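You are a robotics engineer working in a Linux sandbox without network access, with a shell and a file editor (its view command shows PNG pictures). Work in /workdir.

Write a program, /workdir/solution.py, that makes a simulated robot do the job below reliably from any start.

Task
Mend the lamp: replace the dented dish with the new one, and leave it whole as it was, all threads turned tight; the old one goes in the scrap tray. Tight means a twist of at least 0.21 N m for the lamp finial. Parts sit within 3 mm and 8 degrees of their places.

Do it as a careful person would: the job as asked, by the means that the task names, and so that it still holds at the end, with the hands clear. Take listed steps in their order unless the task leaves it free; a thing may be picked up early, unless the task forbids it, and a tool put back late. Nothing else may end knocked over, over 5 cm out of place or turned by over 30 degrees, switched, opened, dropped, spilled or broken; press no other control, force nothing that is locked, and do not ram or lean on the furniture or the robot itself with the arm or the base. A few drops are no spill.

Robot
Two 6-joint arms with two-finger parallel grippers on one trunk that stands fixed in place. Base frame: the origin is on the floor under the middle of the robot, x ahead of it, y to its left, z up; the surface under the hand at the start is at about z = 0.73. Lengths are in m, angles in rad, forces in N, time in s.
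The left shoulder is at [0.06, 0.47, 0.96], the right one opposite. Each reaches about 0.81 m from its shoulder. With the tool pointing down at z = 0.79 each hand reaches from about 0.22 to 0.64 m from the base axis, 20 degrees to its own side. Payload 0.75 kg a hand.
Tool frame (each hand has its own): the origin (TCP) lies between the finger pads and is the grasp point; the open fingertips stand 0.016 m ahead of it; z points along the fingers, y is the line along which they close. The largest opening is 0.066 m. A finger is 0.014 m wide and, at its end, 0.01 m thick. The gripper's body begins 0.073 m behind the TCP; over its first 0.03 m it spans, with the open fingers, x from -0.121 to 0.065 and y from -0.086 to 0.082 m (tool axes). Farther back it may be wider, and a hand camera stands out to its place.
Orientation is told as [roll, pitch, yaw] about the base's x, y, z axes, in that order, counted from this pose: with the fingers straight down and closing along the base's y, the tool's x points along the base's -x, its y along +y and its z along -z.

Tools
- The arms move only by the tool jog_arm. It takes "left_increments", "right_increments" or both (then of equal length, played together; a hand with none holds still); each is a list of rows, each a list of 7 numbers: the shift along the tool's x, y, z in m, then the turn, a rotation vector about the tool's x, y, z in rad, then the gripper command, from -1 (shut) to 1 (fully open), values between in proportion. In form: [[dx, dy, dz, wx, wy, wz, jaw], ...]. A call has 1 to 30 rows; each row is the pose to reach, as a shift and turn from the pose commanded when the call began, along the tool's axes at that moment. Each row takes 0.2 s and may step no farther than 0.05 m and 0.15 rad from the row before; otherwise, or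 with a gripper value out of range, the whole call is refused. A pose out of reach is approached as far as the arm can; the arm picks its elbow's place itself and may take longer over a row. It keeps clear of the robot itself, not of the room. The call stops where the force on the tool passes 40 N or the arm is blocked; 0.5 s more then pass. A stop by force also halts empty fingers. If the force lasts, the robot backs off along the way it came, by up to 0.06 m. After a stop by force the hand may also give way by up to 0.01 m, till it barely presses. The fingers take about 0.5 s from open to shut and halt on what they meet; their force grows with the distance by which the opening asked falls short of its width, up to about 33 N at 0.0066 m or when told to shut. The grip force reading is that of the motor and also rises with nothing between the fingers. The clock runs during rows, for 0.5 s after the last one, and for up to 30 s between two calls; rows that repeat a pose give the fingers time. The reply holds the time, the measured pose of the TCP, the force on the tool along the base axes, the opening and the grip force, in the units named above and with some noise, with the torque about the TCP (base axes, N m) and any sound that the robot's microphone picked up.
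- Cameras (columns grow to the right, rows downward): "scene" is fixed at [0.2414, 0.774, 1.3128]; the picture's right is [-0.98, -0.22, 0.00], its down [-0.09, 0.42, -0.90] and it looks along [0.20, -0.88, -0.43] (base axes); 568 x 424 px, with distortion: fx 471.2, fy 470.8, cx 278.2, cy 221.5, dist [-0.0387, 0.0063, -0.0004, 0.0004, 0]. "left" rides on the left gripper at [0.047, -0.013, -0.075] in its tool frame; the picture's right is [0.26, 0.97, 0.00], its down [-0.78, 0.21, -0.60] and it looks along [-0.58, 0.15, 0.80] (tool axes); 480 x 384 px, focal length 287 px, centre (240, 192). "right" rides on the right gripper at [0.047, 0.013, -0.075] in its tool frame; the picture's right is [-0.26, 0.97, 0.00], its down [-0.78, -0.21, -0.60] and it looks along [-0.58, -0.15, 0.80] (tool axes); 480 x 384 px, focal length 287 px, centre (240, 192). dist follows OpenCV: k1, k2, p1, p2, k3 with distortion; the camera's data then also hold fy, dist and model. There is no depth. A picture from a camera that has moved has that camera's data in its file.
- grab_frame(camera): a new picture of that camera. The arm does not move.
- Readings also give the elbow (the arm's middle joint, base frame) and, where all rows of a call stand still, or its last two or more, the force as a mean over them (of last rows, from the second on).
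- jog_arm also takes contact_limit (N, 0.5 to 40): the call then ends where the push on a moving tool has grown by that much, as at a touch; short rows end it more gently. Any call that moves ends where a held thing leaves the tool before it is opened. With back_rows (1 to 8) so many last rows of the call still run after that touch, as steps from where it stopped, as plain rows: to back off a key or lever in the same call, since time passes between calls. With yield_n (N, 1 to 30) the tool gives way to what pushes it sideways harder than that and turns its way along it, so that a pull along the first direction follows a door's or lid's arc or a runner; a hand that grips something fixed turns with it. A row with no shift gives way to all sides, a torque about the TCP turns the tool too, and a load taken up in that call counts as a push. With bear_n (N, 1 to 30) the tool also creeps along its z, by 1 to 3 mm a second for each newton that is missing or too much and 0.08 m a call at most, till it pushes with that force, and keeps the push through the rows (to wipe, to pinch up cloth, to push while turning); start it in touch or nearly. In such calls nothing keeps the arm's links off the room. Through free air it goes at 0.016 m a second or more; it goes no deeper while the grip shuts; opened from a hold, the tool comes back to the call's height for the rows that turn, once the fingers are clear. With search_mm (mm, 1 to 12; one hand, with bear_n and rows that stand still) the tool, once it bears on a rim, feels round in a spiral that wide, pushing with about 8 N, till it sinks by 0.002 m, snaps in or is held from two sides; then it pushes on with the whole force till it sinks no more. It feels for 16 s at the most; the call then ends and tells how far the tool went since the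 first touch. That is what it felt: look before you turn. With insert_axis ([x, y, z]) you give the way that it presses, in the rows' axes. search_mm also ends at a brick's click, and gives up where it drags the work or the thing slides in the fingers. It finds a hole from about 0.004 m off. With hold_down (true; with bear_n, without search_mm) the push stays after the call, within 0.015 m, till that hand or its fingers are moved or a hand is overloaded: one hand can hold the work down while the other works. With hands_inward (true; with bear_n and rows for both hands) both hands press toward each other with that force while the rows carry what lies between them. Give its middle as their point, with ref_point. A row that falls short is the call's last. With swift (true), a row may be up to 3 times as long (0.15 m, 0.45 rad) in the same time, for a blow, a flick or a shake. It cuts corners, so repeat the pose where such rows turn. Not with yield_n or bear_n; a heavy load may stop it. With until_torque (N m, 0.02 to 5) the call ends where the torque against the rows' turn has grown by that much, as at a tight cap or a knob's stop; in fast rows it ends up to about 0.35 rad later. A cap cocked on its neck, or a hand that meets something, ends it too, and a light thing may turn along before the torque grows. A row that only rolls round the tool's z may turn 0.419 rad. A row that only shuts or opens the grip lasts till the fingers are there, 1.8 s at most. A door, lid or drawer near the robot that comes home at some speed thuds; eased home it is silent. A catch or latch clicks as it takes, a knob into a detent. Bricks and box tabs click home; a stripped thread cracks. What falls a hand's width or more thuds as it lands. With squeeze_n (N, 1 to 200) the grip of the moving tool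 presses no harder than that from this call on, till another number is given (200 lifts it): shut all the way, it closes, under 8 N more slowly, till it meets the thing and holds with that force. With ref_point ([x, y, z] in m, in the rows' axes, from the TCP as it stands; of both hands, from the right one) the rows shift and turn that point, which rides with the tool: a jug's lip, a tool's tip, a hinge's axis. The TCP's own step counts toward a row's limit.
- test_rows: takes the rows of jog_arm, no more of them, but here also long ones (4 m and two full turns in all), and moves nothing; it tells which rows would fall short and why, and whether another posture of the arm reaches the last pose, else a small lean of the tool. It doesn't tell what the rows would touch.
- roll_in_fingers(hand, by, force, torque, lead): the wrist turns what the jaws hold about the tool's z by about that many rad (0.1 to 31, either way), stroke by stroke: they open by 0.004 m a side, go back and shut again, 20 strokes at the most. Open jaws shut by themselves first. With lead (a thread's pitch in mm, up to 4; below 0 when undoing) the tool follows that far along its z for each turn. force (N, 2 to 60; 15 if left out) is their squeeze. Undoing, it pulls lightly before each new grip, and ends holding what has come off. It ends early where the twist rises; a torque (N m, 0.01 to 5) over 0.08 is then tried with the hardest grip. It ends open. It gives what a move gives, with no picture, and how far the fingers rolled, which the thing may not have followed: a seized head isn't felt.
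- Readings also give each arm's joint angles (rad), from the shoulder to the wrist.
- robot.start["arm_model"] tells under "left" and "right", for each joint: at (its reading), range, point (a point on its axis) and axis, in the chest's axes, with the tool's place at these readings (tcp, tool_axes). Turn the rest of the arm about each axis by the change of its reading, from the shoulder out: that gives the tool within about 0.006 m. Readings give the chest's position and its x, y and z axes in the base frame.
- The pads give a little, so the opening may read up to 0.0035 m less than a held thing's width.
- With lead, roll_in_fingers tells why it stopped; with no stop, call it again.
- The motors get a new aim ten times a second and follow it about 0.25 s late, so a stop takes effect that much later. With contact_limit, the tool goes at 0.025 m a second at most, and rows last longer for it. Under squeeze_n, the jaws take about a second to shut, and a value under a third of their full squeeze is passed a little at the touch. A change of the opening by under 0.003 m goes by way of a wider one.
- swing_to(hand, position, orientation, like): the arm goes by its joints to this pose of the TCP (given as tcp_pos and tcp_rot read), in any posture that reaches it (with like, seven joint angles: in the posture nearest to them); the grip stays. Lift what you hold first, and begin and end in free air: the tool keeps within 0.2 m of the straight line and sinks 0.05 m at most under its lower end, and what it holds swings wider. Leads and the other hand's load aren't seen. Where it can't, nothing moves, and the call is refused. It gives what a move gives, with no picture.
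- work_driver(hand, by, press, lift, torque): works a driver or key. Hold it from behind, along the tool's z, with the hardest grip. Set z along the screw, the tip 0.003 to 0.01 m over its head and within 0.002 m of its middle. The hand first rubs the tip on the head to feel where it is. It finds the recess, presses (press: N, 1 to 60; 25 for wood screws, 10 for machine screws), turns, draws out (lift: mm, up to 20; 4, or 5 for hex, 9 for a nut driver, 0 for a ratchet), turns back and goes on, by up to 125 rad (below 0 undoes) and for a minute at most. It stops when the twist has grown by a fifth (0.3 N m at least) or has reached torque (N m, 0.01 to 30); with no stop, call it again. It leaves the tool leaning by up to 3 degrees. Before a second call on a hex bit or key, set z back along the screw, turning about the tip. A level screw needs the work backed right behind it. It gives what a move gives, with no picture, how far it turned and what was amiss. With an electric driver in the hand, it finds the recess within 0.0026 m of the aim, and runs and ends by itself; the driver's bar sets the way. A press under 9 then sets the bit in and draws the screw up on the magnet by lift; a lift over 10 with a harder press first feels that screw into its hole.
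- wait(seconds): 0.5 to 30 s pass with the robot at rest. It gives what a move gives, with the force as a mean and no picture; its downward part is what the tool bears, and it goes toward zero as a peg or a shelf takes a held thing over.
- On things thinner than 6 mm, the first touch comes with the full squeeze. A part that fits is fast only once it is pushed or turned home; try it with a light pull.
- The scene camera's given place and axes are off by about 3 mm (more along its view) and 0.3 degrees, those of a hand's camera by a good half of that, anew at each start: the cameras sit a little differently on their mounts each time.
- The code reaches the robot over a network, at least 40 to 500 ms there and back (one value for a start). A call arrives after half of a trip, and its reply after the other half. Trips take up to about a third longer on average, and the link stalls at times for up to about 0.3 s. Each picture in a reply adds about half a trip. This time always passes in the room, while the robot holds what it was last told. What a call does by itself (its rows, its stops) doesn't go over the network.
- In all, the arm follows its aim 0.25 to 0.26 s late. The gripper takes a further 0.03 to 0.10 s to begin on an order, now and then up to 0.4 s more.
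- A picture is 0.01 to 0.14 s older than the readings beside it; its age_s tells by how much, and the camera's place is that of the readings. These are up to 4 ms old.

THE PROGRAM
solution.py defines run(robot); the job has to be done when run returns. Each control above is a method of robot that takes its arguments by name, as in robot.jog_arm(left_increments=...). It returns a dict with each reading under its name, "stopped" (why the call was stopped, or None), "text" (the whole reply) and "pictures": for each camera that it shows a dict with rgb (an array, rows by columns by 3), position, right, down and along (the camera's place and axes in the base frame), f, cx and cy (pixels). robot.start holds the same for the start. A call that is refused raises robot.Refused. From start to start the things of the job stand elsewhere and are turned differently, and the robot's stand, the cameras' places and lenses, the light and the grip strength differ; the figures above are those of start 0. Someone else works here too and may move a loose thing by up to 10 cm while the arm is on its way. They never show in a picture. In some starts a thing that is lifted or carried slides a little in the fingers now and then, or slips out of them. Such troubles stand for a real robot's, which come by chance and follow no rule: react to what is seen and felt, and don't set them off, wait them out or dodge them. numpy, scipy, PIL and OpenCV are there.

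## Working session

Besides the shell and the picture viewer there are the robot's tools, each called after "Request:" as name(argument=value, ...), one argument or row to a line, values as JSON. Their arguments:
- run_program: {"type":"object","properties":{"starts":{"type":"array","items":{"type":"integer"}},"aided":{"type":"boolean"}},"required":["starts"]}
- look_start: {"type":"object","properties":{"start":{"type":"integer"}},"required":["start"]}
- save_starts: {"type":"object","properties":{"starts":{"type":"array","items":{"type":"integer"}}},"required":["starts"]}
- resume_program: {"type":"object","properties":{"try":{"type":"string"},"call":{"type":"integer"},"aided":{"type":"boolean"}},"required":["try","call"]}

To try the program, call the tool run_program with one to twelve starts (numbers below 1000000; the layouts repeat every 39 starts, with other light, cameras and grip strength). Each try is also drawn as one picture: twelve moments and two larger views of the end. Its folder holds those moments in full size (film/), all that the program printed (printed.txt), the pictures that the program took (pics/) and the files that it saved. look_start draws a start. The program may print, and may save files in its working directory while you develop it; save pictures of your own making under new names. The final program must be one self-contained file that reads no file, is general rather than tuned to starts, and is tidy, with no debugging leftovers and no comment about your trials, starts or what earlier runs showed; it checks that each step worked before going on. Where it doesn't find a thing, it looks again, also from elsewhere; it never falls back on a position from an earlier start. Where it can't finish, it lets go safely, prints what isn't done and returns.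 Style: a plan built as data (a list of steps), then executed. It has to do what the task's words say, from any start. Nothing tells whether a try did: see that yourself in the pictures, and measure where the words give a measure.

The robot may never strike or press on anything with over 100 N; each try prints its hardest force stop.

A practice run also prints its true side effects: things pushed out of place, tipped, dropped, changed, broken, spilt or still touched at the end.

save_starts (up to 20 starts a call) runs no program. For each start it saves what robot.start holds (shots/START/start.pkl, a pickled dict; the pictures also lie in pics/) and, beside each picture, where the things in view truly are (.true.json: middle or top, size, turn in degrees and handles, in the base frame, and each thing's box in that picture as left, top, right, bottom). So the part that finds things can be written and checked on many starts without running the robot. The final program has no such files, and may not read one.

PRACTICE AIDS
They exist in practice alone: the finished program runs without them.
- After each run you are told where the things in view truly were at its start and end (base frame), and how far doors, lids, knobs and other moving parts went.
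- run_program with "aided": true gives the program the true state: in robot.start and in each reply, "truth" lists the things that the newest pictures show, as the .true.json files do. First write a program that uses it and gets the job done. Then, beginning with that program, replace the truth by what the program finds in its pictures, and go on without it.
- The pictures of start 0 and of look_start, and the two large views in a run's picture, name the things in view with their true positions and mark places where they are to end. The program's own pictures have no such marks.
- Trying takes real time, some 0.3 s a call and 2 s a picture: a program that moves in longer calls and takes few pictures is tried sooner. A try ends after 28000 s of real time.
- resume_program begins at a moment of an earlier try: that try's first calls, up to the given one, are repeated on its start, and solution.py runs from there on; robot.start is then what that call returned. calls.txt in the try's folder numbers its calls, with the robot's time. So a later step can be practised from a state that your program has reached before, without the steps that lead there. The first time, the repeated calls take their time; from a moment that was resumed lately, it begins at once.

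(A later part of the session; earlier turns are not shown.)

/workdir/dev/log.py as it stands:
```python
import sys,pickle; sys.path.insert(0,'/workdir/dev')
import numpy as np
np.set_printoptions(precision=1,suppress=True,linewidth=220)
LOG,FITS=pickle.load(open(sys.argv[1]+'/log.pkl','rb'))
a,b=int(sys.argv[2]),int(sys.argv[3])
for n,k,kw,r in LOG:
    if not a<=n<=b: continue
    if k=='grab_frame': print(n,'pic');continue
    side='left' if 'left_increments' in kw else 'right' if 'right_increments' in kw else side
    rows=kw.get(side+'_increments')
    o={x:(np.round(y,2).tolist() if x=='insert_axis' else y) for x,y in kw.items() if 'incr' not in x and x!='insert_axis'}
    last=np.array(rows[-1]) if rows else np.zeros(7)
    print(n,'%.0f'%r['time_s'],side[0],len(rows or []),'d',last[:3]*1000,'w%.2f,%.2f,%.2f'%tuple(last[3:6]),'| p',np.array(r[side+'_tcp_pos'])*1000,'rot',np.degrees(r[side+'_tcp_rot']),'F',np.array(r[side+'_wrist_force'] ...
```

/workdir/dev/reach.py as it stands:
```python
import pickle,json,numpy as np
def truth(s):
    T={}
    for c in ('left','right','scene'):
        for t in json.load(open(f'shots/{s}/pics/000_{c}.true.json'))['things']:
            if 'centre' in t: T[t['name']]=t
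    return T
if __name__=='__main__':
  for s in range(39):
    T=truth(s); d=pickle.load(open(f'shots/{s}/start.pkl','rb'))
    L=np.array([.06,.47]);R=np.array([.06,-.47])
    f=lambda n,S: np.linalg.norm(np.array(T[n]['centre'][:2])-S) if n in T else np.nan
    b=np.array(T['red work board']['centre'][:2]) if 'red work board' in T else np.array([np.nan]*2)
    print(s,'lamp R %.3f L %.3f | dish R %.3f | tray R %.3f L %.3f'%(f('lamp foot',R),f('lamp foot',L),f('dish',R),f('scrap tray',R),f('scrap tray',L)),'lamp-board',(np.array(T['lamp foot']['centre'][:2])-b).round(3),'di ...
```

```bash
cd /workdir; grep -v "  fit" runs/022_start2/dev.txt | head -70; ls runs/022_start2/pics | sed -n 1,200p | tr '\n' ' '; cat dev/sheet.py
```

```text
  0     0 ===== find the lamp, the new dish and the tray
  5     8  seen l lamp [311.  113.1 745.3] err [ 5.   6.1 -0.2] E [-1.9  0.6  0. ]
  5     8  seen l tray [339.9 310.2 747.4] err [-15.1   0.2   2.4] E [-3.   1.2  0. ]
  6     8  seen r new dish [ 385.7 -216.   750.5] err [ -9.3 -12.    5.5] E [-1.1 -1.7 -0. ]
 10    34 ===== unscrew the finial
 13    49  seen l lamp [308.3 109.  744.8] err [ 2.3  2.  -0.7] E [-1.7  0.6  0. ]
 15    52  seen l lamp [307.6 109.1 744.9] err [ 1.6  2.1 -0.6] E [-1.5  0.7  0. ]
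 19    59  seen l lamp [308.1 109.  745.1] err [ 2.1  2.  -0.4] E [-1.5  0.4  0. ]
 27    69  seen l lamp [308.2 108.7 745. ] err [ 2.2  1.7 -0.5] E [-1.6  0.4 -0. ]
 39    92  seen l lamp [308.  108.6 745.2] err [ 2.   1.6 -0.3] E [-1.6  0.4 -0. ]
 44   104  seen l lamp [307.7 108.7 745.1] err [ 1.7  1.7 -0.4] E [-1.5  0.4  0. ]
 49   115  seen l lamp [308.  108.1 745.1] err [ 2.   2.1 -0.4] E [-1.6  0.4 -0. ]
 55   128  seen l lamp [308.2 107.7 744.9] err [ 2.2  1.7 -0.6] E [-1.5  0.4 -0. ]
 60   140  seen l lamp [308.1 107.9 745. ] err [ 2.1  1.9 -0.5] E [-1.6  0.4 -0. ]
 65   152  seen l lamp [308.2 107.8 745.2] err [ 2.2  1.8 -0.3] E [-1.6  0.4  0. ]
 84   194  seen l finial [483.2  98.2 745.8] err [0.2 2.2 0.8] E [-1.6  0.6  0. ]
 84   194 ===== take off the collar
 86   200  seen l lamp [308.2 107.6 744.9] err [ 2.2  1.6 -0.6] E [-1.8  0.5  0. ]
 88   204  seen l lamp [308.1 108.  745.2] err [ 2.1  2.  -0.3] E [-1.7  0.5  0. ]
 99   225  seen l collar [261.  -71.3 745.5] err [2.  1.7 0.5] E [-1.5  0.8  0. ]
 99   225 ===== take off the short stem
101   231  seen l lamp [309.1 107.2 744.9] err [ 3.1  1.2 -0.6] E [-2.   0.3 -0. ]
103   235  seen l lamp [307.1 108.  745.8] err [1.1 2.  0.3] E [-1.6  0.4 -0. ]
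117   264  seen l short stem [463.  183.3 745.6] err [-0.   1.3  0.6] E [-1.5  0.8  0. ]
117   264 ===== lay the dented dish in the tray
119   271  seen l tray [362.4 316.4 746.6] err [7.4 6.4 1.6] E [-1.1 -1.2 -0. ]
121   274  seen l tray [351.4 315.  745. ] err [-3.6  5.  -0. ] E [-1.4  1.3 -0. ]
123   280  seen l lamp [307.7 108.5 745.2] err [ 1.7  2.5 -0.3] E [-1.5  0.7  0. ]
126   285  seen l lamp [307.2 108.3 745.5] err [1.2 2.3 0. ] E [-1.4  0.6  0. ]
140   315  seen l dented dish [353.7 313.7 749.4] err [-0.3  1.7  0.4] E [-1.5 -0.1 -0. ]
142   318  seen l tray [349.6 314.7 744.3] err [-5.4  4.7 -0.7] E [-1.5  1.8 -0. ]
143   318  seen l dented dish [354.6 317.9 749.2] err [0.6 5.9 0.2] E [-1.3  0.1 -0. ]
143   318 ===== put on the new dish
149   338  seen r lamp [324.2 101.5 746.4] err [18.2 -4.5  0.9] E [-0.9 -2.1 -0. ]
154   352  seen r lamp [325.  103.8 747.3] err [19.  -2.2  1.8] E [-0.6 -2.2 -0. ]
159   365  seen r lamp [325.3 103.2 747.1] err [19.3 -2.8  1.6] E [-0.7 -2.2 -0. ]
164   378  seen r lamp [324.  101.2 747.1] err [18.  -4.8  1.6] E [-0.8 -2.1 -0. ]
169   391  seen r lamp [326.3 103.8 748.1] err [20.3 -2.2  2.6] E [-0.6 -2.3 -0. ]
169   391 PRINT Could not put on the new dish: the lamp could not be made out
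169   391 ===== put on the new dish
178   410  seen r lamp [326.9 105.7 749.6] err [20.9 -0.3  4.1] E [-0.3 -2.4 -0. ]
183   423  seen r lamp [327.3 107.6 751.2] err [21.3  1.6  5.7] E [-0.  -2.5 -0. ]
188   436  seen r lamp [327.9 108.  750.8] err [21.9  2.   5.3] E [-0.  -2.6 -0. ]
193   450  seen r lamp [328.7 107.  749.7] err [22.7  1.   4.2] E [-0.1 -2.6 -0. ]
198   463  seen r lamp [326.8 106.5 751.5] err [20.8  0.5  6. ] E [-0.1 -2.4 -0. ]
198   463 PRINT Could not put on the new dish: the lamp could not be made out
198   463 ===== put on the new dish
207   481  seen r lamp [327.4 106.7 750.1] err [21.4  0.7  4.6] E [-0.1 -2.4 -0. ]
212   495  seen r lamp [327.5 107.7 750.7] err [21.5  1.7  5.2] E [-0.  -2.5 -0. ]
217   508  seen r lamp [328.3 106.9 749.4] err [22.3  0.9  3.9] E [-0.2 -2.5 -0. ]
222   522  seen r lamp [328.5 107.5 750.3] err [22.5  1.5  4.8] E [-0.1 -2.6 -0. ]
227   534  seen r lamp [327.2 108.3 750.4] err [21.2  2.3  4.9] E [ 0.  -2.4 -0. ]
227   534 PRINT Could not put on the new dish: the lamp could not be made out
227   534 ===== put on the new dish
236   553  seen r lamp [328.1 107.2 750.9] err [22.1  1.2  5.4] E [-0.1 -2.6 -0. ]
241   566  seen r lamp [326.5 105.8 748.2] err [20.5 -0.2  2.7] E [-0.3 -2.4 -0. ]
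246   579  seen r lamp [329.  106.3 748.9] err [23.   0.3  3.4] E [-0.3 -2.7 -0. ]
251   592  seen r lamp [328.1 107.2 749.6] err [22.1  1.2  4.1] E [-0.1 -2.6 -0. ]
256   606  seen r lamp [327.4 107.1 750.3] err [21.4  1.1  4.8] E [-0.1 -2.5 -0. ]
256   606 PRINT Could not put on the new dish: the lamp could not be made out
256   606 ===== put on the new dish
265   624  seen r lamp [331.4 106.3 747. ] err [25.4  0.3  1.5] E [-0.3 -2.9 -0. ]
270   637  seen r lamp [328.3 105.1 746.7] err [22.3 -0.9  1.2] E [-0.5 -2.6 -0. ]
275   650  seen r lamp [327.4 106.8 749.5] err [21.4  0.8  4. ] E [-0.2 -2.5 -0. ]
280   664  seen r lamp [328.8 105.6 747.8] err [22.8 -0.4  2.3] E [-0.4 -2.7 -0. ]
285   677  seen r lamp [328.3 106.9 749.6] err [22.3  0.9  4.1] E [-0.2 -2.6 -0. ]
285   677 PRINT Could not put on the new dish: the lamp could not be made out
285   677 ===== let go
290   685 PRINT Not done: put on the new dish; put on the short stem; put on the collar; screw on the finial; tighten the finial; take the hands away
000_left.json 000_left.png 000_right.json 000_right.png 000_scene.json 000_scene.png 006_left.json 006_left.png 007_right.json 007_right.png 011_left.json 011_left.png 014_right.json 014_right.png 018_left.json 018_left.png 021_left.json 021_left.png 026_left.json 026_left.png 035_left.json 035_left.png 051_left.json 051_left.png 057_left.json 057_left.png 064_left.json 064_left.png 071_left.json 071_left.png 078_left.json 078_left.png 084_left.json 084_left.png 091_left.json 091_left.png 097_left.json 097_left.png 107_left.json 107_left.png 110_left.json 110_left.png 112_left.json 112_left.png 116_left.json 116_left.png 119_left.json 119_left.png 125_left.json 125_left.png 127_left.json 127_left.png 129_left.json 129_left.png 135_left.json 135_left.png 138_left.json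 138_left.png 145_left.json 145_left.png 148_left.json 148_left.png 150_left.json 150_left.png 152_left.json 152_left.png 155_left.json 155_left.png 161_left.json 161_left.png 163_left.json 163_left.png 171_left.json 171_left.png 173_left.json 173_left.png 174_left.json 174_left.png 178_right.json 178_right.png 179_right.json 179_right.png 181_right.json 181_right.png 184_right.json 184_right.png 185_right.json 185_right.png 187_right.json 187_right.png 189_right.json 189_right.png 190_right.json 190_right.png 193_right.json 193_right.png 195_right.json 195_right.png 196_right.json 196_right.png 198_right.json 198_right.png 201_right.json 201_right.png 202_right.json 202_right.png 204_right.json 204_right.png 210_right.json 210_right.png 211_right.json 211_right.png 214_right.json 214_right.png 216_right.json 216_right.png 217_right.json 217_right.png 219_right.json 219_right.png 221_right.json 221_right.png 222_right.json 222_right.png 225_right.json 225_right.png 227_right.json 227_right.png 228_right.json 228_right.png 230_right.json 230_right.png 232_right.json 232_right.png 233_right.json 233_right.png 236_right.json 236_right.png 242_right.json 242_right.png 243_right.json 243_right.png 245_right.json 245_right.png 248_right.json 248_right.png 249_right.json 249_right.png 251_right.json 251_right.png 253_right.json 253_right.png 254_right.json 254_right.png 256_right.json 256_right.png 259_right.json 259_right.png 260_right.json 260_right.png 262_right.json 262_right.png 264_right.json 264_right.png 265_right.json 265_right.png 267_right.json 267_right.png 274_right.json 274_right.png 275_right.json 275_right.png 277_right.json 277_right.png 279_right.json 279_right.png 280_right.json 280_right.png 282_right.json 282_right.png 284_right.json 284_right.png 285_right.json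 285_right.png 288_right.json 288_right.png 290_right.json 290_right.png 291_right.json 291_right.png 293_right.json 293_right.png 295_right.json 295_right.png 296_right.json 296_right.png 298_right.json 298_right.png 305_right.json 305_right.png import sys,glob,cv2,numpy as np,os
def sheet(files,out,cols=4,w=480,h=384):
    ims=[]
    for f in files:
        im=cv2.imread(f) if isinstance(f,str) else f
        im=cv2.resize(im,(w,h),interpolation=cv2.INTER_AREA if im.shape[1]>w else cv2.INTER_CUBIC)
        if isinstance(f,str): cv2.putText(im,os.path.basename(f)[:-4],(3,14),0,0.5,(0,255,255),1)
        ims.append(im)
    while len(ims)%cols: ims.append(ims[0]*0)
    cv2.imwrite(out,np.vstack([np.hstack(ims[i:i+cols]) for i in range(0,len(ims),cols)]))
if __name__=='__main__':
    fs=[f for f in sys.argv[2:] if '/000_' not in f]
    sheet(fs,'/workdir/dev/s.png',int(sys.argv[1]))
```

```bash
cd /workdir; P=runs/022_start2/pics; python dev/sheet.py 3 $P/178_right.png $P/179_right.png $P/181_right.png $P/184_right.png $P/185_right.png $P/187_right.png; python dev/log.py 022_start2 143 150; python - <<'E'
import cv2
b=cv2.imread('runs/022_start35/bare.png');b2=cv2.imread('runs/022_start2/bare.png')
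import numpy as np
cv2.imwrite('dev/b.png',cv2.resize(np.vstack([b,b2]),None,fx=3,fy=3,interpolation=0))
E
```

```text
Traceback (most recent call last):
  File "/workdir/dev/log.py", line 4, in <module>
    LOG,FITS=pickle.load(open(sys.argv[1]+'/log.pkl','rb'))
                         ~~~~^^^^^^^^^^^^^^^^^^^^^^^^^^^^^
FileNotFoundError: [Errno 2] No such file or directory: '022_start2/log.pkl'
```

View /workdir/dev/s.png

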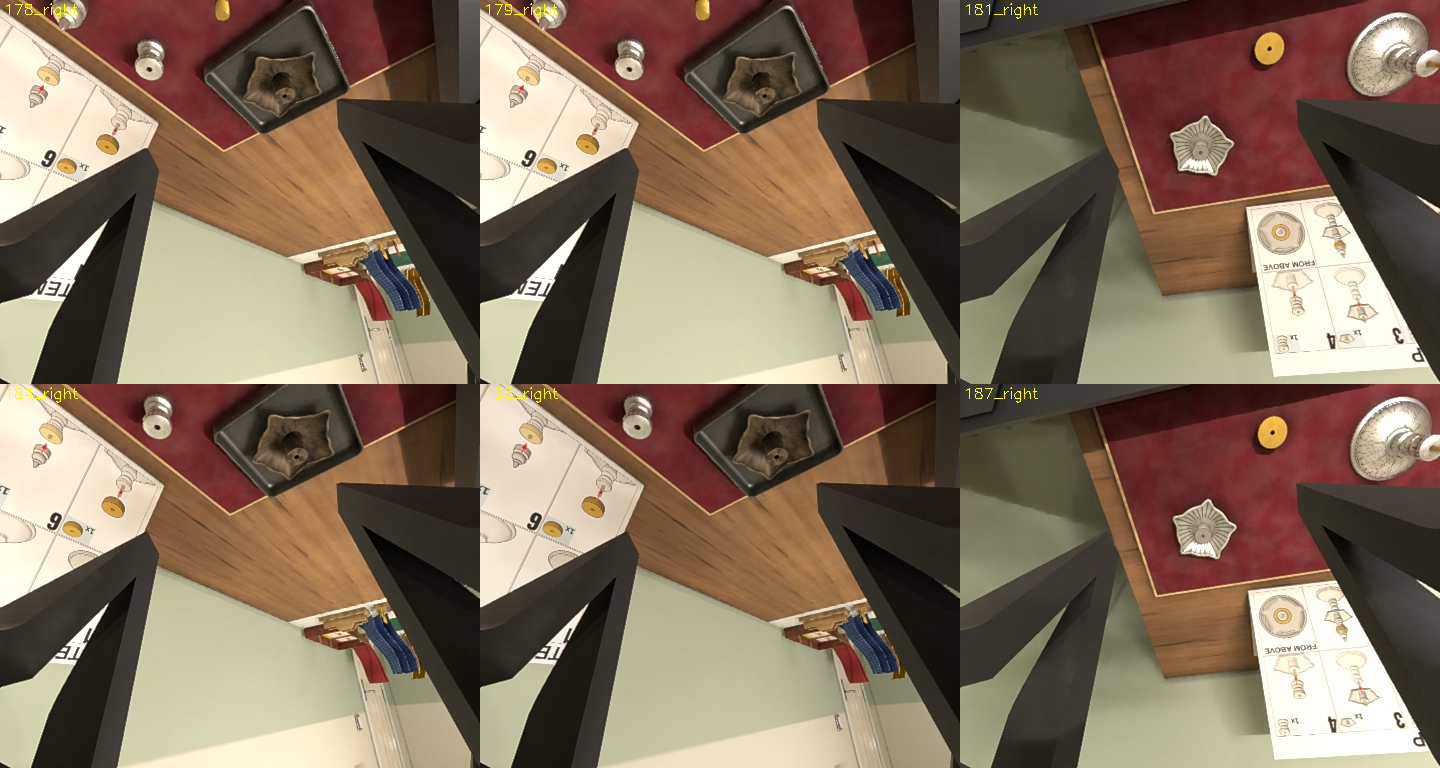

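View /workdir/dev/b.png

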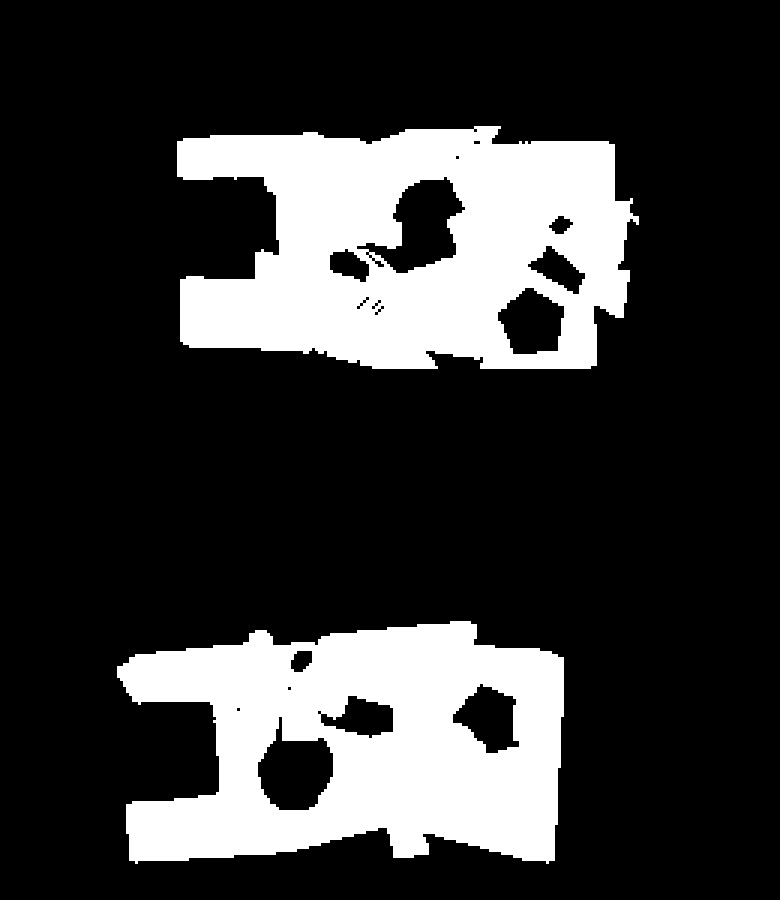

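```bash
cd /workdir; cat dev/log.py; cat dev/rel.py; cat dev/mock.py; grep -n "=====" runs/022_start8/dev.txt runs/022_start5/dev.txt runs/022_start12/dev.txt
```

```text
import sys,pickle; sys.path.insert(0,'/workdir/dev')
import numpy as np
np.set_printoptions(precision=1,suppress=True,linewidth=220)
LOG,FITS=pickle.load(open(sys.argv[1]+'/log.pkl','rb'))
a,b=int(sys.argv[2]),int(sys.argv[3])
for n,k,kw,r in LOG:
    if not a<=n<=b: continue
    if k=='grab_frame': print(n,'pic');continue
    side='left' if 'left_increments' in kw else 'right' if 'right_increments' in kw else side
    rows=kw.get(side+'_increments')
    o={x:(np.round(y,2).tolist() if x=='insert_axis' else y) for x,y in kw.items() if 'incr' not in x and x!='insert_axis'}
    last=np.array(rows[-1]) if rows else np.zeros(7)
    print(n,'%.0f'%r['time_s'],side[0],len(rows or []),'d',last[:3]*1000,'w%.2f,%.2f,%.2f'%tuple(last[3:6]),'| p',np.array(r[side+'_tcp_pos'])*1000,'rot',np.degrees(r[side+'_tcp_rot']),'F',np.array(r[side+'_wrist_force']),'Tz %.2f'%r[side+'_wrist_torque'][2],'w %.1f'%(1000*r[side+'_width']),o or '',(r['stopped'] or '')[:50])
import sys,pickle,re,numpy as np
for d in sys.argv[1:]:
    LOG,FITS=pickle.load(open(d+'/log.pkl','rb'))
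    marks={int(l.split()[0]):l.split('=====')[1].strip() for l in open(d+'/dev.txt') if '=====' in l}
    print(d);on=False;line=''
    for n,k,kw,r in LOG:
        if n-1 in marks:
            if line: print(line);line=''
            on='finial' in marks[n-1]
            if on: line=' '+marks[n-1][:8]+': '
        if not on: continue
        if k=='grab_frame':
            T={t['name']:t for t in r.get('truth',[]) if 'centre' in t}
            if 'lamp foot' in T and 'lamp finial' in T and T['lamp finial']['centre'][2]>.9:
                f,g=T['lamp foot'],T['lamp finial'];line+='(%d,%d %d r%d) '%(f['centre'][0]*1000,f['centre'][1]*1000,f['yaw'],(g['yaw']-f['yaw'])%360)
        elif 'bear_n' in kw:
            s='left' if 'left_increments' in kw else 'right'
            if abs(kw[s+'_increments'][-1][5])>.01: line+='%.2f%s '%(r[s+'_wrist_torque'][2],'!' if r['stopped'] else '')
    if line: print(line)
import sys,pickle,time,traceback; sys.path.insert(0,'/workdir/dev')
import numpy as np,sol
from sol import *
from reach import truth
np.set_printoptions(precision=2,suppress=True,linewidth=200)
class Fake:
    class Refused(Exception): pass
    def __init__(s,n):
        s.start=pickle.load(open(f'shots/{n}/start.pkl','rb'));s.r={k:v for k,v in s.start.items() if k.startswith(('left_','right_'))};s.r['stopped']=None;s.t=0;s.n=0;s.pics=0;s.mingap=1
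    def jog_arm(s,**kw):
        side='left' if 'left_increments' in kw else 'right';rows=np.array(kw[side+'_increments']);assert 1<=len(rows)<=30
        prev=Pose()
        for w in rows:
            P=Pose(w[:3],rot(w[3:6]));d=prev.inv@P;prev=P
            assert norm(d.p)<=.05 and norm(rotvec(d.R))<=(.419 if not w[:5].any() else .15),(d.p,rotvec(d.R))
        T=Pose(s.r[side+'_tcp_pos'],euler('xyz',s.r[side+'_tcp_rot'])@FINGERS_DOWN)@P
        arm=getattr(s.job,side);job=s.job
        if 'bear_n' in kw and arm.load:
            b=T(arm.load_pose.p);floor=job.seat(arm.load).p[2] if norm((b-job.at['lamp'].p)[:2])<.01 else .745
            if arm.load=='finial' and floor>.8: floor=.947
            T=T+(-min(b[2]-floor,.0032*len(rows)+.008)*UP)
        s.r=dict(s.r);s.r[side+'_tcp_pos']=T.p;s.r[side+'_tcp_rot']=Rotation.from_matrix(T.R@FINGERS_DOWN).as_euler('xyz')
        if rows[-1,6]>-1: s.r[side+'_width']=(rows[-1,6]+1)/2*OPEN
        s.r[side+'_wrist_torque']=-T.z*(.4 if job.undone<=0 else 0)
        s.t+=.2*len(rows)+1;s.n+=1;return s.r
    def wait(s,seconds): return s.r
Arm.aim_for=lambda s,q:q
def picture(s,**k): s.robot.pics+=1
Arm.picture=picture
def look(s,arm,name,picture=None,near=False):
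    if picture is None: arm.picture()
    return True
Bench.look=look
def grasp(s,arm,part,sq): arm.shut(sq);arm.robot.r[arm.side+'_width']=PARTS[part].width
Handler.grasp=grasp
Handler.check_hold=lambda s,arm:arm.picture() or 1
Handler.is_seated=lambda s,a,p:s.stack.append(p) or True
Bench.top_view=lambda s,p,h:(np.ones(GRID.shape[:2]),)*2
def survey(s):
    T=s.T
    s.at={'lamp':upright([*T['lamp foot']['centre'][:2],.745],np.radians(T['lamp foot']['yaw']-18)),'tray':upright([*T['scrap tray']['centre'][:2],.745]),'new dish':upright([*T['dish']['centre'][:2],.745],np.radians(T['dish']['yaw']-18))}
    s.bare=(np.abs(GRID[...,:2]-T['red work board']['centre'][:2])<[.175,.36]).all(-1)
    for n,p in s.at.items(): s.bare&=norm((GRID-p.p)[...,:2])>PATCH[n][0]*1.3
    for a in s.arms: a.move(a.tool+max(1.1-a.tool.p[2],.005)*UP)
    for a in sorted(s.arms,key=lambda a:abs(a.tool.p[1])):
        if abs(a.tool.p[1])<.17: s.go_to(a,OVERVIEWS[0])
    for v in OVERVIEWS[:2]:
        for a in s.arms: s.go_to(a,v)
lift=Handler.lift
sd=Handler.set_down
def sd2(s,arm,place,yaw):
    s.notes.append('[%.2f %.2f gap %d]'%(*place[:2],1000*min(norm((place-p.p)[:2])-PATCH[n][0]-PATCH[arm.load][0] for n,p in s.at.items())));sd(s,arm,place,yaw)
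Handler.set_down=sd2
def lift2(s,arm,part):
    s.notes.append('%s:%s%.2f'%(part[:3],arm.side[0],np.arccos(min(1,-arm.tool.z[2]))));lift(s,arm,part)
Handler.lift=lift2
if __name__=='__main__':
  for n in map(int,sys.argv[1:]):
    r=Fake(n);job=r.job=Job(r);job.T=truth(n);job.notes=[];t=time.time()
    try:
        survey(job)
        for _,step,*a in PLAN[1:]: step(job,*a)
        print(n,'ok t=%d calls=%d pics=%d cpu=%d'%(r.t,r.n,r.pics,time.time()-t),*job.notes,flush=True)
    except Trouble as e: print(n,'FAIL',step.__name__,a,e,*job.notes,{k:v.p[:2] for k,v in job.at.items()},flush=True)
    except KeyError as e: print(n,'no truth',e)
runs/022_start8/dev.txt:1:  0     0 ===== find the lamp, the new dish and the tray
runs/022_start8/dev.txt:24: 10    34 ===== unscrew the finial
runs/022_start8/dev.txt:89:249   620 ===== take off the collar
runs/022_start8/dev.txt:100:269   666 ===== take off the short stem
runs/022_start8/dev.txt:119:294   734 ===== lay the dented dish in the tray
runs/022_start8/dev.txt:138:329   815 ===== put on the new dish
runs/022_start8/dev.txt:154:359   892 ===== put on the short stem
runs/022_start8/dev.txt:169:381   962 ===== put on the collar
runs/022_start8/dev.txt:184:401  1024 ===== screw on the finial
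runs/022_start8/dev.txt:211:510  1276 ===== tighten the finial
runs/022_start8/dev.txt:225:547  1336 ===== tighten the finial
runs/022_start8/dev.txt:239:598  1416 ===== tighten the finial
runs/022_start8/dev.txt:255:660  1515 ===== tighten the finial
runs/022_start8/dev.txt:269:712  1594 ===== tighten the finial
runs/022_start8/dev.txt:276:741  1650 ===== take the hands away
runs/022_start5/dev.txt:1:  0     0 ===== find the lamp, the new dish and the tray
runs/022_start5/dev.txt:25: 10    37 ===== unscrew the finial
runs/022_start5/dev.txt:52: 87   216 ===== take off the collar
runs/022_start5/dev.txt:63:103   253 ===== take off the short stem
runs/022_start5/dev.txt:74:121   296 ===== lay the dented dish in the tray
runs/022_start5/dev.txt:84:133   332 ===== lay the dented dish in the tray
runs/022_start5/dev.txt:105:167   405 ===== put on the new dish
runs/022_start5/dev.txt:121:194   478 ===== put on the short stem
runs/022_start5/dev.txt:135:218   546 ===== put on the collar
runs/022_start5/dev.txt:151:240   600 ===== screw on the finial
runs/022_start5/dev.txt:176:312   784 ===== tighten the finial
runs/022_start5/dev.txt:183:329   816 ===== take the hands away
runs/022_start12/dev.txt:1:  0     0 ===== find the lamp, the new dish and the tray
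runs/022_start12/dev.txt:26: 10    36 ===== unscrew the finial
runs/022_start12/dev.txt:53: 95   227 ===== take off the collar
runs/022_start12/dev.txt:64:111   265 ===== take off the short stem
runs/022_start12/dev.txt:75:131   310 ===== lay the dented dish in the tray
runs/022_start12/dev.txt:94:156   371 ===== put on the new dish
runs/022_start12/dev.txt:110:185   440 ===== put on the short stem
runs/022_start12/dev.txt:125:211   521 ===== put on the collar
runs/022_start12/dev.txt:140:232   583 ===== screw on the finial
runs/022_start12/dev.txt:165:303   763 ===== tighten the finial
runs/022_start12/dev.txt:172:321   794 ===== take the hands away
```

```bash
cd /workdir; python dev/log.py runs/022_start8 415 470; python dev/rel.py runs/022_start8 runs/022_start5; grep seen runs/022_start8/dev.txt | sed -n 45,60p
```

```text
415 pic
416 1070 r 6 d [19.6  0.8 17.5] w-0.01,-0.00,0.01 | p [ 473.6 -102.   977.7] rot [   2.8    1.1 -160.8] F [ 3.3  1.5 -0.9] Tz 0.03 w 28.4  
417 1072 r 5 d [ 0.7 -1.2  4.1] w0.00,0.01,-0.00 | p [ 474.1 -101.   973.7] rot [   2.9    1.6 -160.7] F [11.1 10.1  2.4] Tz 0.03 w 28.4  
418 1074 r 3 d [0. 0. 0.] w0.00,0.00,0.00 | p [ 474.6 -100.6  969.6] rot [   2.9    1.7 -160.7] F [12.5 10.2  6.4] Tz 0.05 w 28.4 {'bear_n': 3} 
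419 1090 r 3 d [0. 0. 0.] w0.00,0.00,0.00 | p [ 471.3 -102.8  966.9] rot [   1.7    4.7 -160.3] F [-2.3 -0.7  1.8] Tz 0.02 w 28.4 {'bear_n': 3, 'search_mm': 3} 
420 1094 r 15 d [0. 0. 0.] w0.00,0.00,5.50 | p [ 470.  -101.5  963.5] rot [   4.4    1.9 -115.2] F [-2.6 -1.2  1.5] Tz 0.01 w 28.2 {'until_torque': 0.12, 'bear_n': 3} 
421 1095 r 1 d [0. 0. 0.] w0.00,0.00,0.00 | p [ 469.4 -103.   960.9] rot [   4.2    1.3 -115.6] F [-4.9 -4.5 -0.8] Tz 0.01 w 66.2  
422 1099 r 15 d [0. 0. 0.] w0.00,0.00,-5.50 | p [ 469.1 -104.2  958.4] rot [   2.2    3.4 -161.4] F [-0.2  0.8  1.1] Tz -0.01 w 66.2  
423 pic
424 1102 r 5 d [ 3.  -1.3 -8.8] w-0.01,-0.04,-0.01 | p [ 471.2 -100.9  965.7] rot [   3.1    0.9 -160.2] F [-8.8 -7.1 -4.1] Tz 0.01 w 66.2  
425 1104 r 5 d [ 1.3  0.  -1.2] w0.00,0.00,0.01 | p [ 472.5 -101.4  964.8] rot [   3.3    1.  -160.9] F [-7.9 -6.7 -4.6] Tz 0.00 w 66.2  
426 1106 r 5 d [ 0.2 -0.8 -2.2] w0.00,0.00,-0.00 | p [471.6 -99.5 966.3] rot [   2.6    0.9 -160.3] F [-7.2 -6.9 -3.8] Tz 0.02 w 66.2  
427 1107 r 5 d [ 0.4  1.2 -0.6] w-0.01,0.00,0.01 | p [ 473.5 -101.3  967.1] rot [   3.4    1.  -161.1] F [-7.8 -7.  -4.4] Tz 0.02 w 66.2  
428 1109 r 5 d [-0.8 -1.2  0.1] w0.01,0.00,-0.01 | p [ 471.9 -100.8  965.8] rot [   2.9    1.  -160.3] F [-6.3 -6.  -4.1] Tz -0.01 w 66.2  
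429 1111 r 1 d [0. 0. 0.] w0.00,0.00,0.00 | p [ 472.6 -100.8  966.2] rot [   2.9    1.2 -160.4] F [1.  1.9 0.2] Tz 0.03 w 28.1 {'squeeze_n': 20} 
430 1117 r 15 d [0. 0. 0.] w0.00,0.00,5.50 | p [471.7 -95.3 965.6] rot [   3.3    0.3 -114.9] F [5.4 7.3 6.1] Tz 0.05 w 28.1 {'until_torque': 0.12, 'bear_n': 3} 
431 1118 r 1 d [ 0.1  0.  -2.1] w0.00,0.00,0.00 | p [471.  -96.3 965.9] rot [   3.1   -0.1 -115.1] F [-9.3 -7.8  0.6] Tz 0.04 w 28.1  
432 1119 r 1 d [0. 0. 0.] w0.00,0.00,0.00 | p [472.6 -99.2 965.8] rot [   3.1   -0.4 -115.7] F [-6.4 -5.1 -1.5] Tz -0.02 w 66.0  
433 1123 r 15 d [0. 0. 0.] w0.00,0.00,-5.50 | p [ 472.3 -100.4  963.8] rot [   2.7    1.6 -161.3] F [3.9 4.5 2.7] Tz -0.01 w 66.0  
434 pic
435 1126 r 5 d [ 1.8 -4.7 -2.9] w-0.00,-0.01,-0.01 | p [472.5 -96.4 962.5] rot [   3.1    0.6 -160.4] F [-8.6 -8.2 -3.1] Tz -0.02 w 66.0  
436 1128 r 5 d [ 2.3 -1.8 -3.7] w0.00,0.01,0.01 | p [475.3 -93.8 967.7] rot [   2.7    1.4 -160.9] F [7.5 6.6 2.9] Tz -0.05 w 66.0  
437 1129 r 5 d [-1.3 -0.6  1.5] w-0.00,-0.00,-0.00 | p [474.4 -94.2 965.3] rot [   2.8    1.  -160.6] F [-8.2 -7.2 -4.3] Tz 0.02 w 66.0  
438 1132 r 1 d [0. 0. 0.] w0.00,0.00,0.00 | p [474.6 -94.2 964.8] rot [   2.7    1.  -160.7] F [-0.9 -0.6 -0.3] Tz -0.01 w 28.3 {'squeeze_n': 20} 
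439 1135 r 15 d [0. 0. 0.] w0.00,0.00,5.50 | p [472.3 -87.9 964.3] rot [   3.2   -0.2 -114.4] F [7.  7.3 5.3] Tz 0.05 w 28.3 {'until_torque': 0.12, 'bear_n': 3} 
440 1136 r 1 d [ 0.   0.  -1.3] w0.00,0.00,0.00 | p [472.2 -88.1 964.4] rot [   3.2   -0.2 -114.5] F [-3.9 -3.2  0.6] Tz 0.04 w 28.2  
441 1138 r 1 d [0. 0. 0.] w0.00,0.00,0.00 | p [473.8 -91.1 964.3] rot [   3.1   -0.4 -115.2] F [2.4 2.6 1.7] Tz 0.02 w 66.1  
442 1141 r 15 d [0. 0. 0.] w0.00,0.00,-5.49 | p [472.5 -92.8 962.5] rot [   2.9    1.2 -161.2] F [-10.2  -8.   -3.5] Tz 0.01 w 66.1  
443 pic
444 1144 r 5 d [ 2.4 -4.3 -2.7] w0.01,0.03,-0.01 | p [474.  -88.5 953.8] rot [   2.6    2.  -160.4] F [ 2.7  3.1 -2.4] Tz -0.02 w 66.1  
445 1146 r 5 d [  1.7  -1.  -11.4] w0.01,0.01,0.00 | p [475.  -87.7 973.6] rot [   2.2    3.  -160.5] F [-8.8 -7.4 -2.9] Tz 0.00 w 66.1  
446 1148 r 5 d [-0.4 -1.4  8.3] w0.00,-0.00,0.00 | p [475.1 -86.5 964.5] rot [   2.     2.9 -160.7] F [-6.8 -7.1 -3.7] Tz 0.02 w 66.1  
447 1150 r 5 d [-0.4  0.  -0.7] w-0.00,-0.00,-0.00 | p [474.9 -86.7 965.7] rot [   2.2    2.9 -160.6] F [-2.5 -2.7 -2.8] Tz 0.02 w 66.1  
448 1152 r 5 d [-0.2 -0.1  0.5] w-0.00,-0.00,-0.00 | p [474.9 -86.1 964.9] rot [   2.1    2.5 -160.6] F [1.8 1.7 1.2] Tz 0.01 w 66.1  
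449 1153 r 5 d [-0.4  0.5 -0.2] w-0.00,0.00,-0.00 | p [474.  -87.3 958.7] rot [   2.4    2.1 -160.6] F [-2.5 -2.8 -3.5] Tz 0.04 w 66.1  
450 1155 r 5 d [ 1.1 -0.1 -6.4] w0.00,0.01,-0.00 | p [475.9 -86.8 971.2] rot [   2.1    3.5 -160.6] F [8.3 7.8 2.6] Tz 0.05 w 66.1  
451 1157 r 5 d [-1.5 -0.7  5.9] w-0.00,-0.01,-0.00 | p [474.2 -86.2 962.3] rot [   2.2    2.3 -160.6] F [-2.8 -1.7 -2. ] Tz 0.02 w 66.1  
452 1159 r 1 d [0. 0. 0.] w0.00,0.00,0.00 | p [475.2 -87.1 961.5] rot [   2.3    2.4 -160.7] F [4.2 3.4 0.5] Tz 0.08 w 28.3 {'squeeze_n': 20} 
453 1163 r 15 d [0. 0. 0.] w0.00,0.00,5.50 | p [473.7 -81.  960.8] rot [   3.9    1.6 -114.5] F [13.3 12.6  9.1] Tz 0.03 w 28.3 {'until_torque': 0.12, 'bear_n': 3} 
454 1164 r 1 d [ 0.3  0.1 -5.1] w0.00,0.00,0.00 | p [472.4 -82.9 961.4] rot [   3.6    1.  -114.8] F [-8.4 -8.7 -0.7] Tz 0.03 w 28.3  
455 1165 r 1 d [0. 0. 0.] w0.00,0.00,0.00 | p [472.9 -85.4 961.6] rot [   3.4    0.6 -115. ] F [-6.9 -6.1 -3.1] Tz -0.02 w 65.9  
456 1169 r 15 d [0. 0. 0.] w0.00,0.00,-5.49 | p [473.  -85.1 964.8] rot [   1.8    3.1 -161.1] F [-0.4  0.  -0.2] Tz -0.01 w 65.9  
457 pic
458 1172 r 5 d [ 3.1 -3.3  0.4] w0.01,0.02,-0.01 | p [476.2 -81.8 964.2] rot [   1.7    4.3 -160.5] F [-10.   -9.2  -2.1] Tz 0.00 w 65.9  
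459 1174 r 5 d [ 1.  -2.  -0.2] w0.00,0.00,0.00 | p [476.3 -79.1 960.8] rot [   1.7    4.1 -160.6] F [6.4 5.9 2.7] Tz -0.03 w 65.9  
460 1176 r 5 d [ 0.3  0.6 -3.6] w0.00,0.00,-0.00 | p [476.1 -79.3 960.4] rot [   1.4    3.9 -160.6] F [ 3.1  3.4 -0.6] Tz 0.03 w 65.9  
461 1177 r 5 d [ 0.5  0.5 -4. ] w-0.00,0.01,-0.00 | p [477.5 -80.3 964.9] rot [   1.7    4.6 -160.4] F [ 2.9  3.  -0.9] Tz 0.02 w 65.9  
462 1179 r 5 d [-0.8 -1.   0.4] w0.00,-0.00,0.00 | p [475.7 -80.2 962.7] rot [   1.5    4.1 -160.5] F [-3.9 -3.5 -3.5] Tz 0.01 w 65.9  
463 1181 r 5 d [ 1.  -0.3 -1.7] w-0.00,0.01,-0.00 | p [477.4 -78.9 963. ] rot [   1.5    4.4 -160.5] F [12.3 12.6  3.8] Tz 0.01 w 65.9  
464 1183 r 5 d [-1.   0.4 -1.5] w-0.00,-0.00,0.00 | p [476.2 -80.2 965.1] rot [   1.4    4.4 -160.6] F [ 0.7  0.4 -2.9] Tz 0.02 w 65.9  
465 1184 r 5 d [ 0.4 -0.5  0.7] w-0.00,-0.00,-0.00 | p [476.6 -79.6 971.6] rot [   1.6    5.  -160.6] F [6.2 5.5 3.6] Tz -0.03 w 65.9  
466 1187 r 1 d [0. 0. 0.] w0.00,0.00,0.00 | p [477.1 -80.7 971.2] rot [   1.6    5.  -160.7] F [11.5  9.6  5.8] Tz 0.05 w 27.9 {'squeeze_n': 20} 
467 1191 r 15 d [0. 0. 0.] w0.00,0.00,5.50 | p [473.8 -70.6 971.9] rot [   5.1    4.1 -114.1] F [12.2 13.8 10.2] Tz 0.02 w 27.7 {'until_torque': 0.12, 'bear_n': 3} 
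468 1192 r 1 d [ 0.6  0.2 -6.2] w0.00,0.00,0.00 | p [472.9 -73.6 972.8] rot [   4.8    3.3 -114.4] F [-9.6 -8.3  0.2] Tz 0.06 w 27.7  
469 1193 r 1 d [0. 0. 0.] w0.00,0.00,0.00 | p [475.3 -78.  973.1] rot [   4.5    3.  -115.3] F [-8.1 -7.1 -3.3] Tz -0.02 w 65.6  
470 1197 r 15 d [0. 0. 0.] w0.00,0.00,-5.50 | p [476.  -78.2 968.8] rot [   1.5    4.9 -160.9] F [-3.9 -5.5 -2.5] Tz 0.02 w 65.6  
runs/022_start8
 unscrew : (483,-105 -90 r0) (483,-105 -90 r0) (483,-105 -90 r0) (483,-105 -90 r0) -0.05 (484,-106 -89 r67) (483,-105 -87 r156) (483,-105 -87 r247) (483,-105 -87 r337) (483,-105 -87 r68) (482,-105 -86 r158) (481,-105 -86 r248) (482,-105 -86 r339) (479,-105 -83 r67) (479,-105 -83 r157) (479,-105 -83 r248) (476,-104 -80 r335) (475,-104 -78 r64) (473,-104 -76 r153) (470,-103 -74 r241) (470,-103 -74 r332) (470,-103 -73 r61) (470,-103 -73 r151) (470,-103 -73 r241) (470,-103 -73 r331) (470,-103 -73 r61) (468,-103 -71 r149) (468,-103 -71 r239) (468,-103 -71 r328) (468,-103 -71 r59) 
 screw on: (468,-103 -71 r179) 0.01 (469,-103 -71 r217) 0.05 (471,-97 -79 r270) 0.05 (472,-90 -86 r323) 0.03 (474,-83 -95 r17) 0.02 (474,-73 -106 r74) 0.05 (475,-64 -118 r129) 0.10 (479,-59 -142 r198) -0.12! 
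 tighten : (478,-58 -143 r188) (478,-58 -143 r188) (478,-58 -143 r188) 0.20 0.18 0.27 0.18 0.29 0.26 0.36 (477,-52 -150 r167) 0.35 0.43 0.37 0.22 0.24 0.42 0.56 (464,-37 -153 r150) 
 tighten : (463,-34 -150 r149) (463,-34 -150 r149) (463,-34 -150 r149) 0.41 0.35 0.31 0.30 0.39 0.26 0.31 (463,-31 -154 r139) 0.30 0.22 0.24 0.24 0.19 0.32 0.43 (445,-13 -151 r135) 
 tighten : (442,-13 -148 r135) (442,-13 -148 r135) (442,-13 -148 r135) 0.30 0.20 0.34 0.32 0.31 0.33 0.30 (440,-5 -157 r128) 0.29 0.40 0.29 0.27 0.35 0.64 0.69 (433,1 -164 r122) 0.32 0.25 0.03 0.01! 
 tighten : (448,17 -150 r122) (448,17 -150 r122) (448,17 -150 r122) (448,17 -150 r122) 0.35 0.44 0.42 0.20 0.40 0.39 0.37 (446,20 -154 r109) 0.14 0.31 0.30 0.17 0.23 0.38 0.38 (441,36 -171 r103) 
 tighten : (441,36 -170 r103) (441,36 -170 r103) (441,36 -170 r103) 0.20 0.39 0.34 0.32 
runs/022_start5
 unscrew : (332,-145 -130 r0) (332,-145 -130 r0) (332,-145 -130 r0) -0.04 (335,-145 -127 r65) (335,-145 -127 r15) (335,-145 -127 r324) (335,-145 -127 r275) (335,-145 -127 r226) (335,-145 -127 r176) (335,-145 -127 r127) (335,-145 -127 r78) 
 screw on: (335,-145 -127 r69) 0.00 (335,-144 -126 r116) -0.02 (335,-141 -130 r166) 0.01 (335,-140 -131 r213) -0.01 (336,-136 -135 r262) 0.02 (336,-136 -136 r309) 0.00 (336,-136 -136 r353) -0.27! 
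 tighten : (336,-134 -138 r59) (336,-134 -138 r59) (336,-134 -138 r59) 0.30 0.26 0.38 
329   815  seen l dented dish [415.  261.9 749.3] err [1.  7.9 0.3] E [-0.7 -0.2  0. ]
332   827  seen r lamp [ 470.  -101.6  742.4] err [ 2.   1.4 -3.1] E [2.1 2.1 0. ]
334   830  seen r lamp [ 469.6 -101.9  744.3] err [ 1.6  1.1 -1.2] E [2.3 2.1 0. ]
336   836  seen r new dish [ 366.4 -290.1  745.8] err [ 0.4 -0.1  0.8] E [1.8 0.8 0. ]
339   840  seen r new dish [ 365.5 -289.   745.5] err [-0.5  1.   0.5] E [1.5 0.8 0. ]
359   892  seen r lamp [ 467.1 -100.   746.9] err [-0.9  2.   1.4] E [ 2.1  3.2 -0. ]
361   902  seen r short stem [ 275.1 -357.6  746.5] err [ 0.1 -1.6  1.5] E [1.8 2.  0. ]
363   905  seen r short stem [ 274.5 -355.7  746.8] err [-0.5  0.3  1.8] E [1.2 1.1 0. ]
370   922  seen r lamp [ 467.3 -102.4  745.7] err [-0.7 -0.4  0.2] E [ 1.5  2.5 -0. ]
381   962  seen r lamp [ 469.5 -102.3  745.5] err [ 1.5 -0.3 -0. ] E [ 2.2  2.2 -0. ]
383   973  seen r collar [ 274.2 -162.4  745.7] err [1.2 0.6 0.7] E [1.3 1.4 0. ]
385   976  seen r collar [ 273.1 -162.1  745.9] err [0.1 0.9 0.9] E [1.3 1.1 0. ]
390   988  seen r lamp [ 468.3 -102.2  745.5] err [ 0.3 -0.2  0. ] E [ 1.7  2.2 -0. ]
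401  1024  seen r lamp [ 471.  -103.1  744.9] err [ 3.  -0.1 -0.6] E [ 1.8  1.6 -0. ]
404  1035  seen r finial [ 523.2 -300.   745.9] err [0.2 3.  0.9] E [2.7 1.3 0. ]
406  1039  seen r finial [ 523.1 -298.7  745.9] err [0.1 4.3 0.9] E [3.2 0.9 0. ]
```

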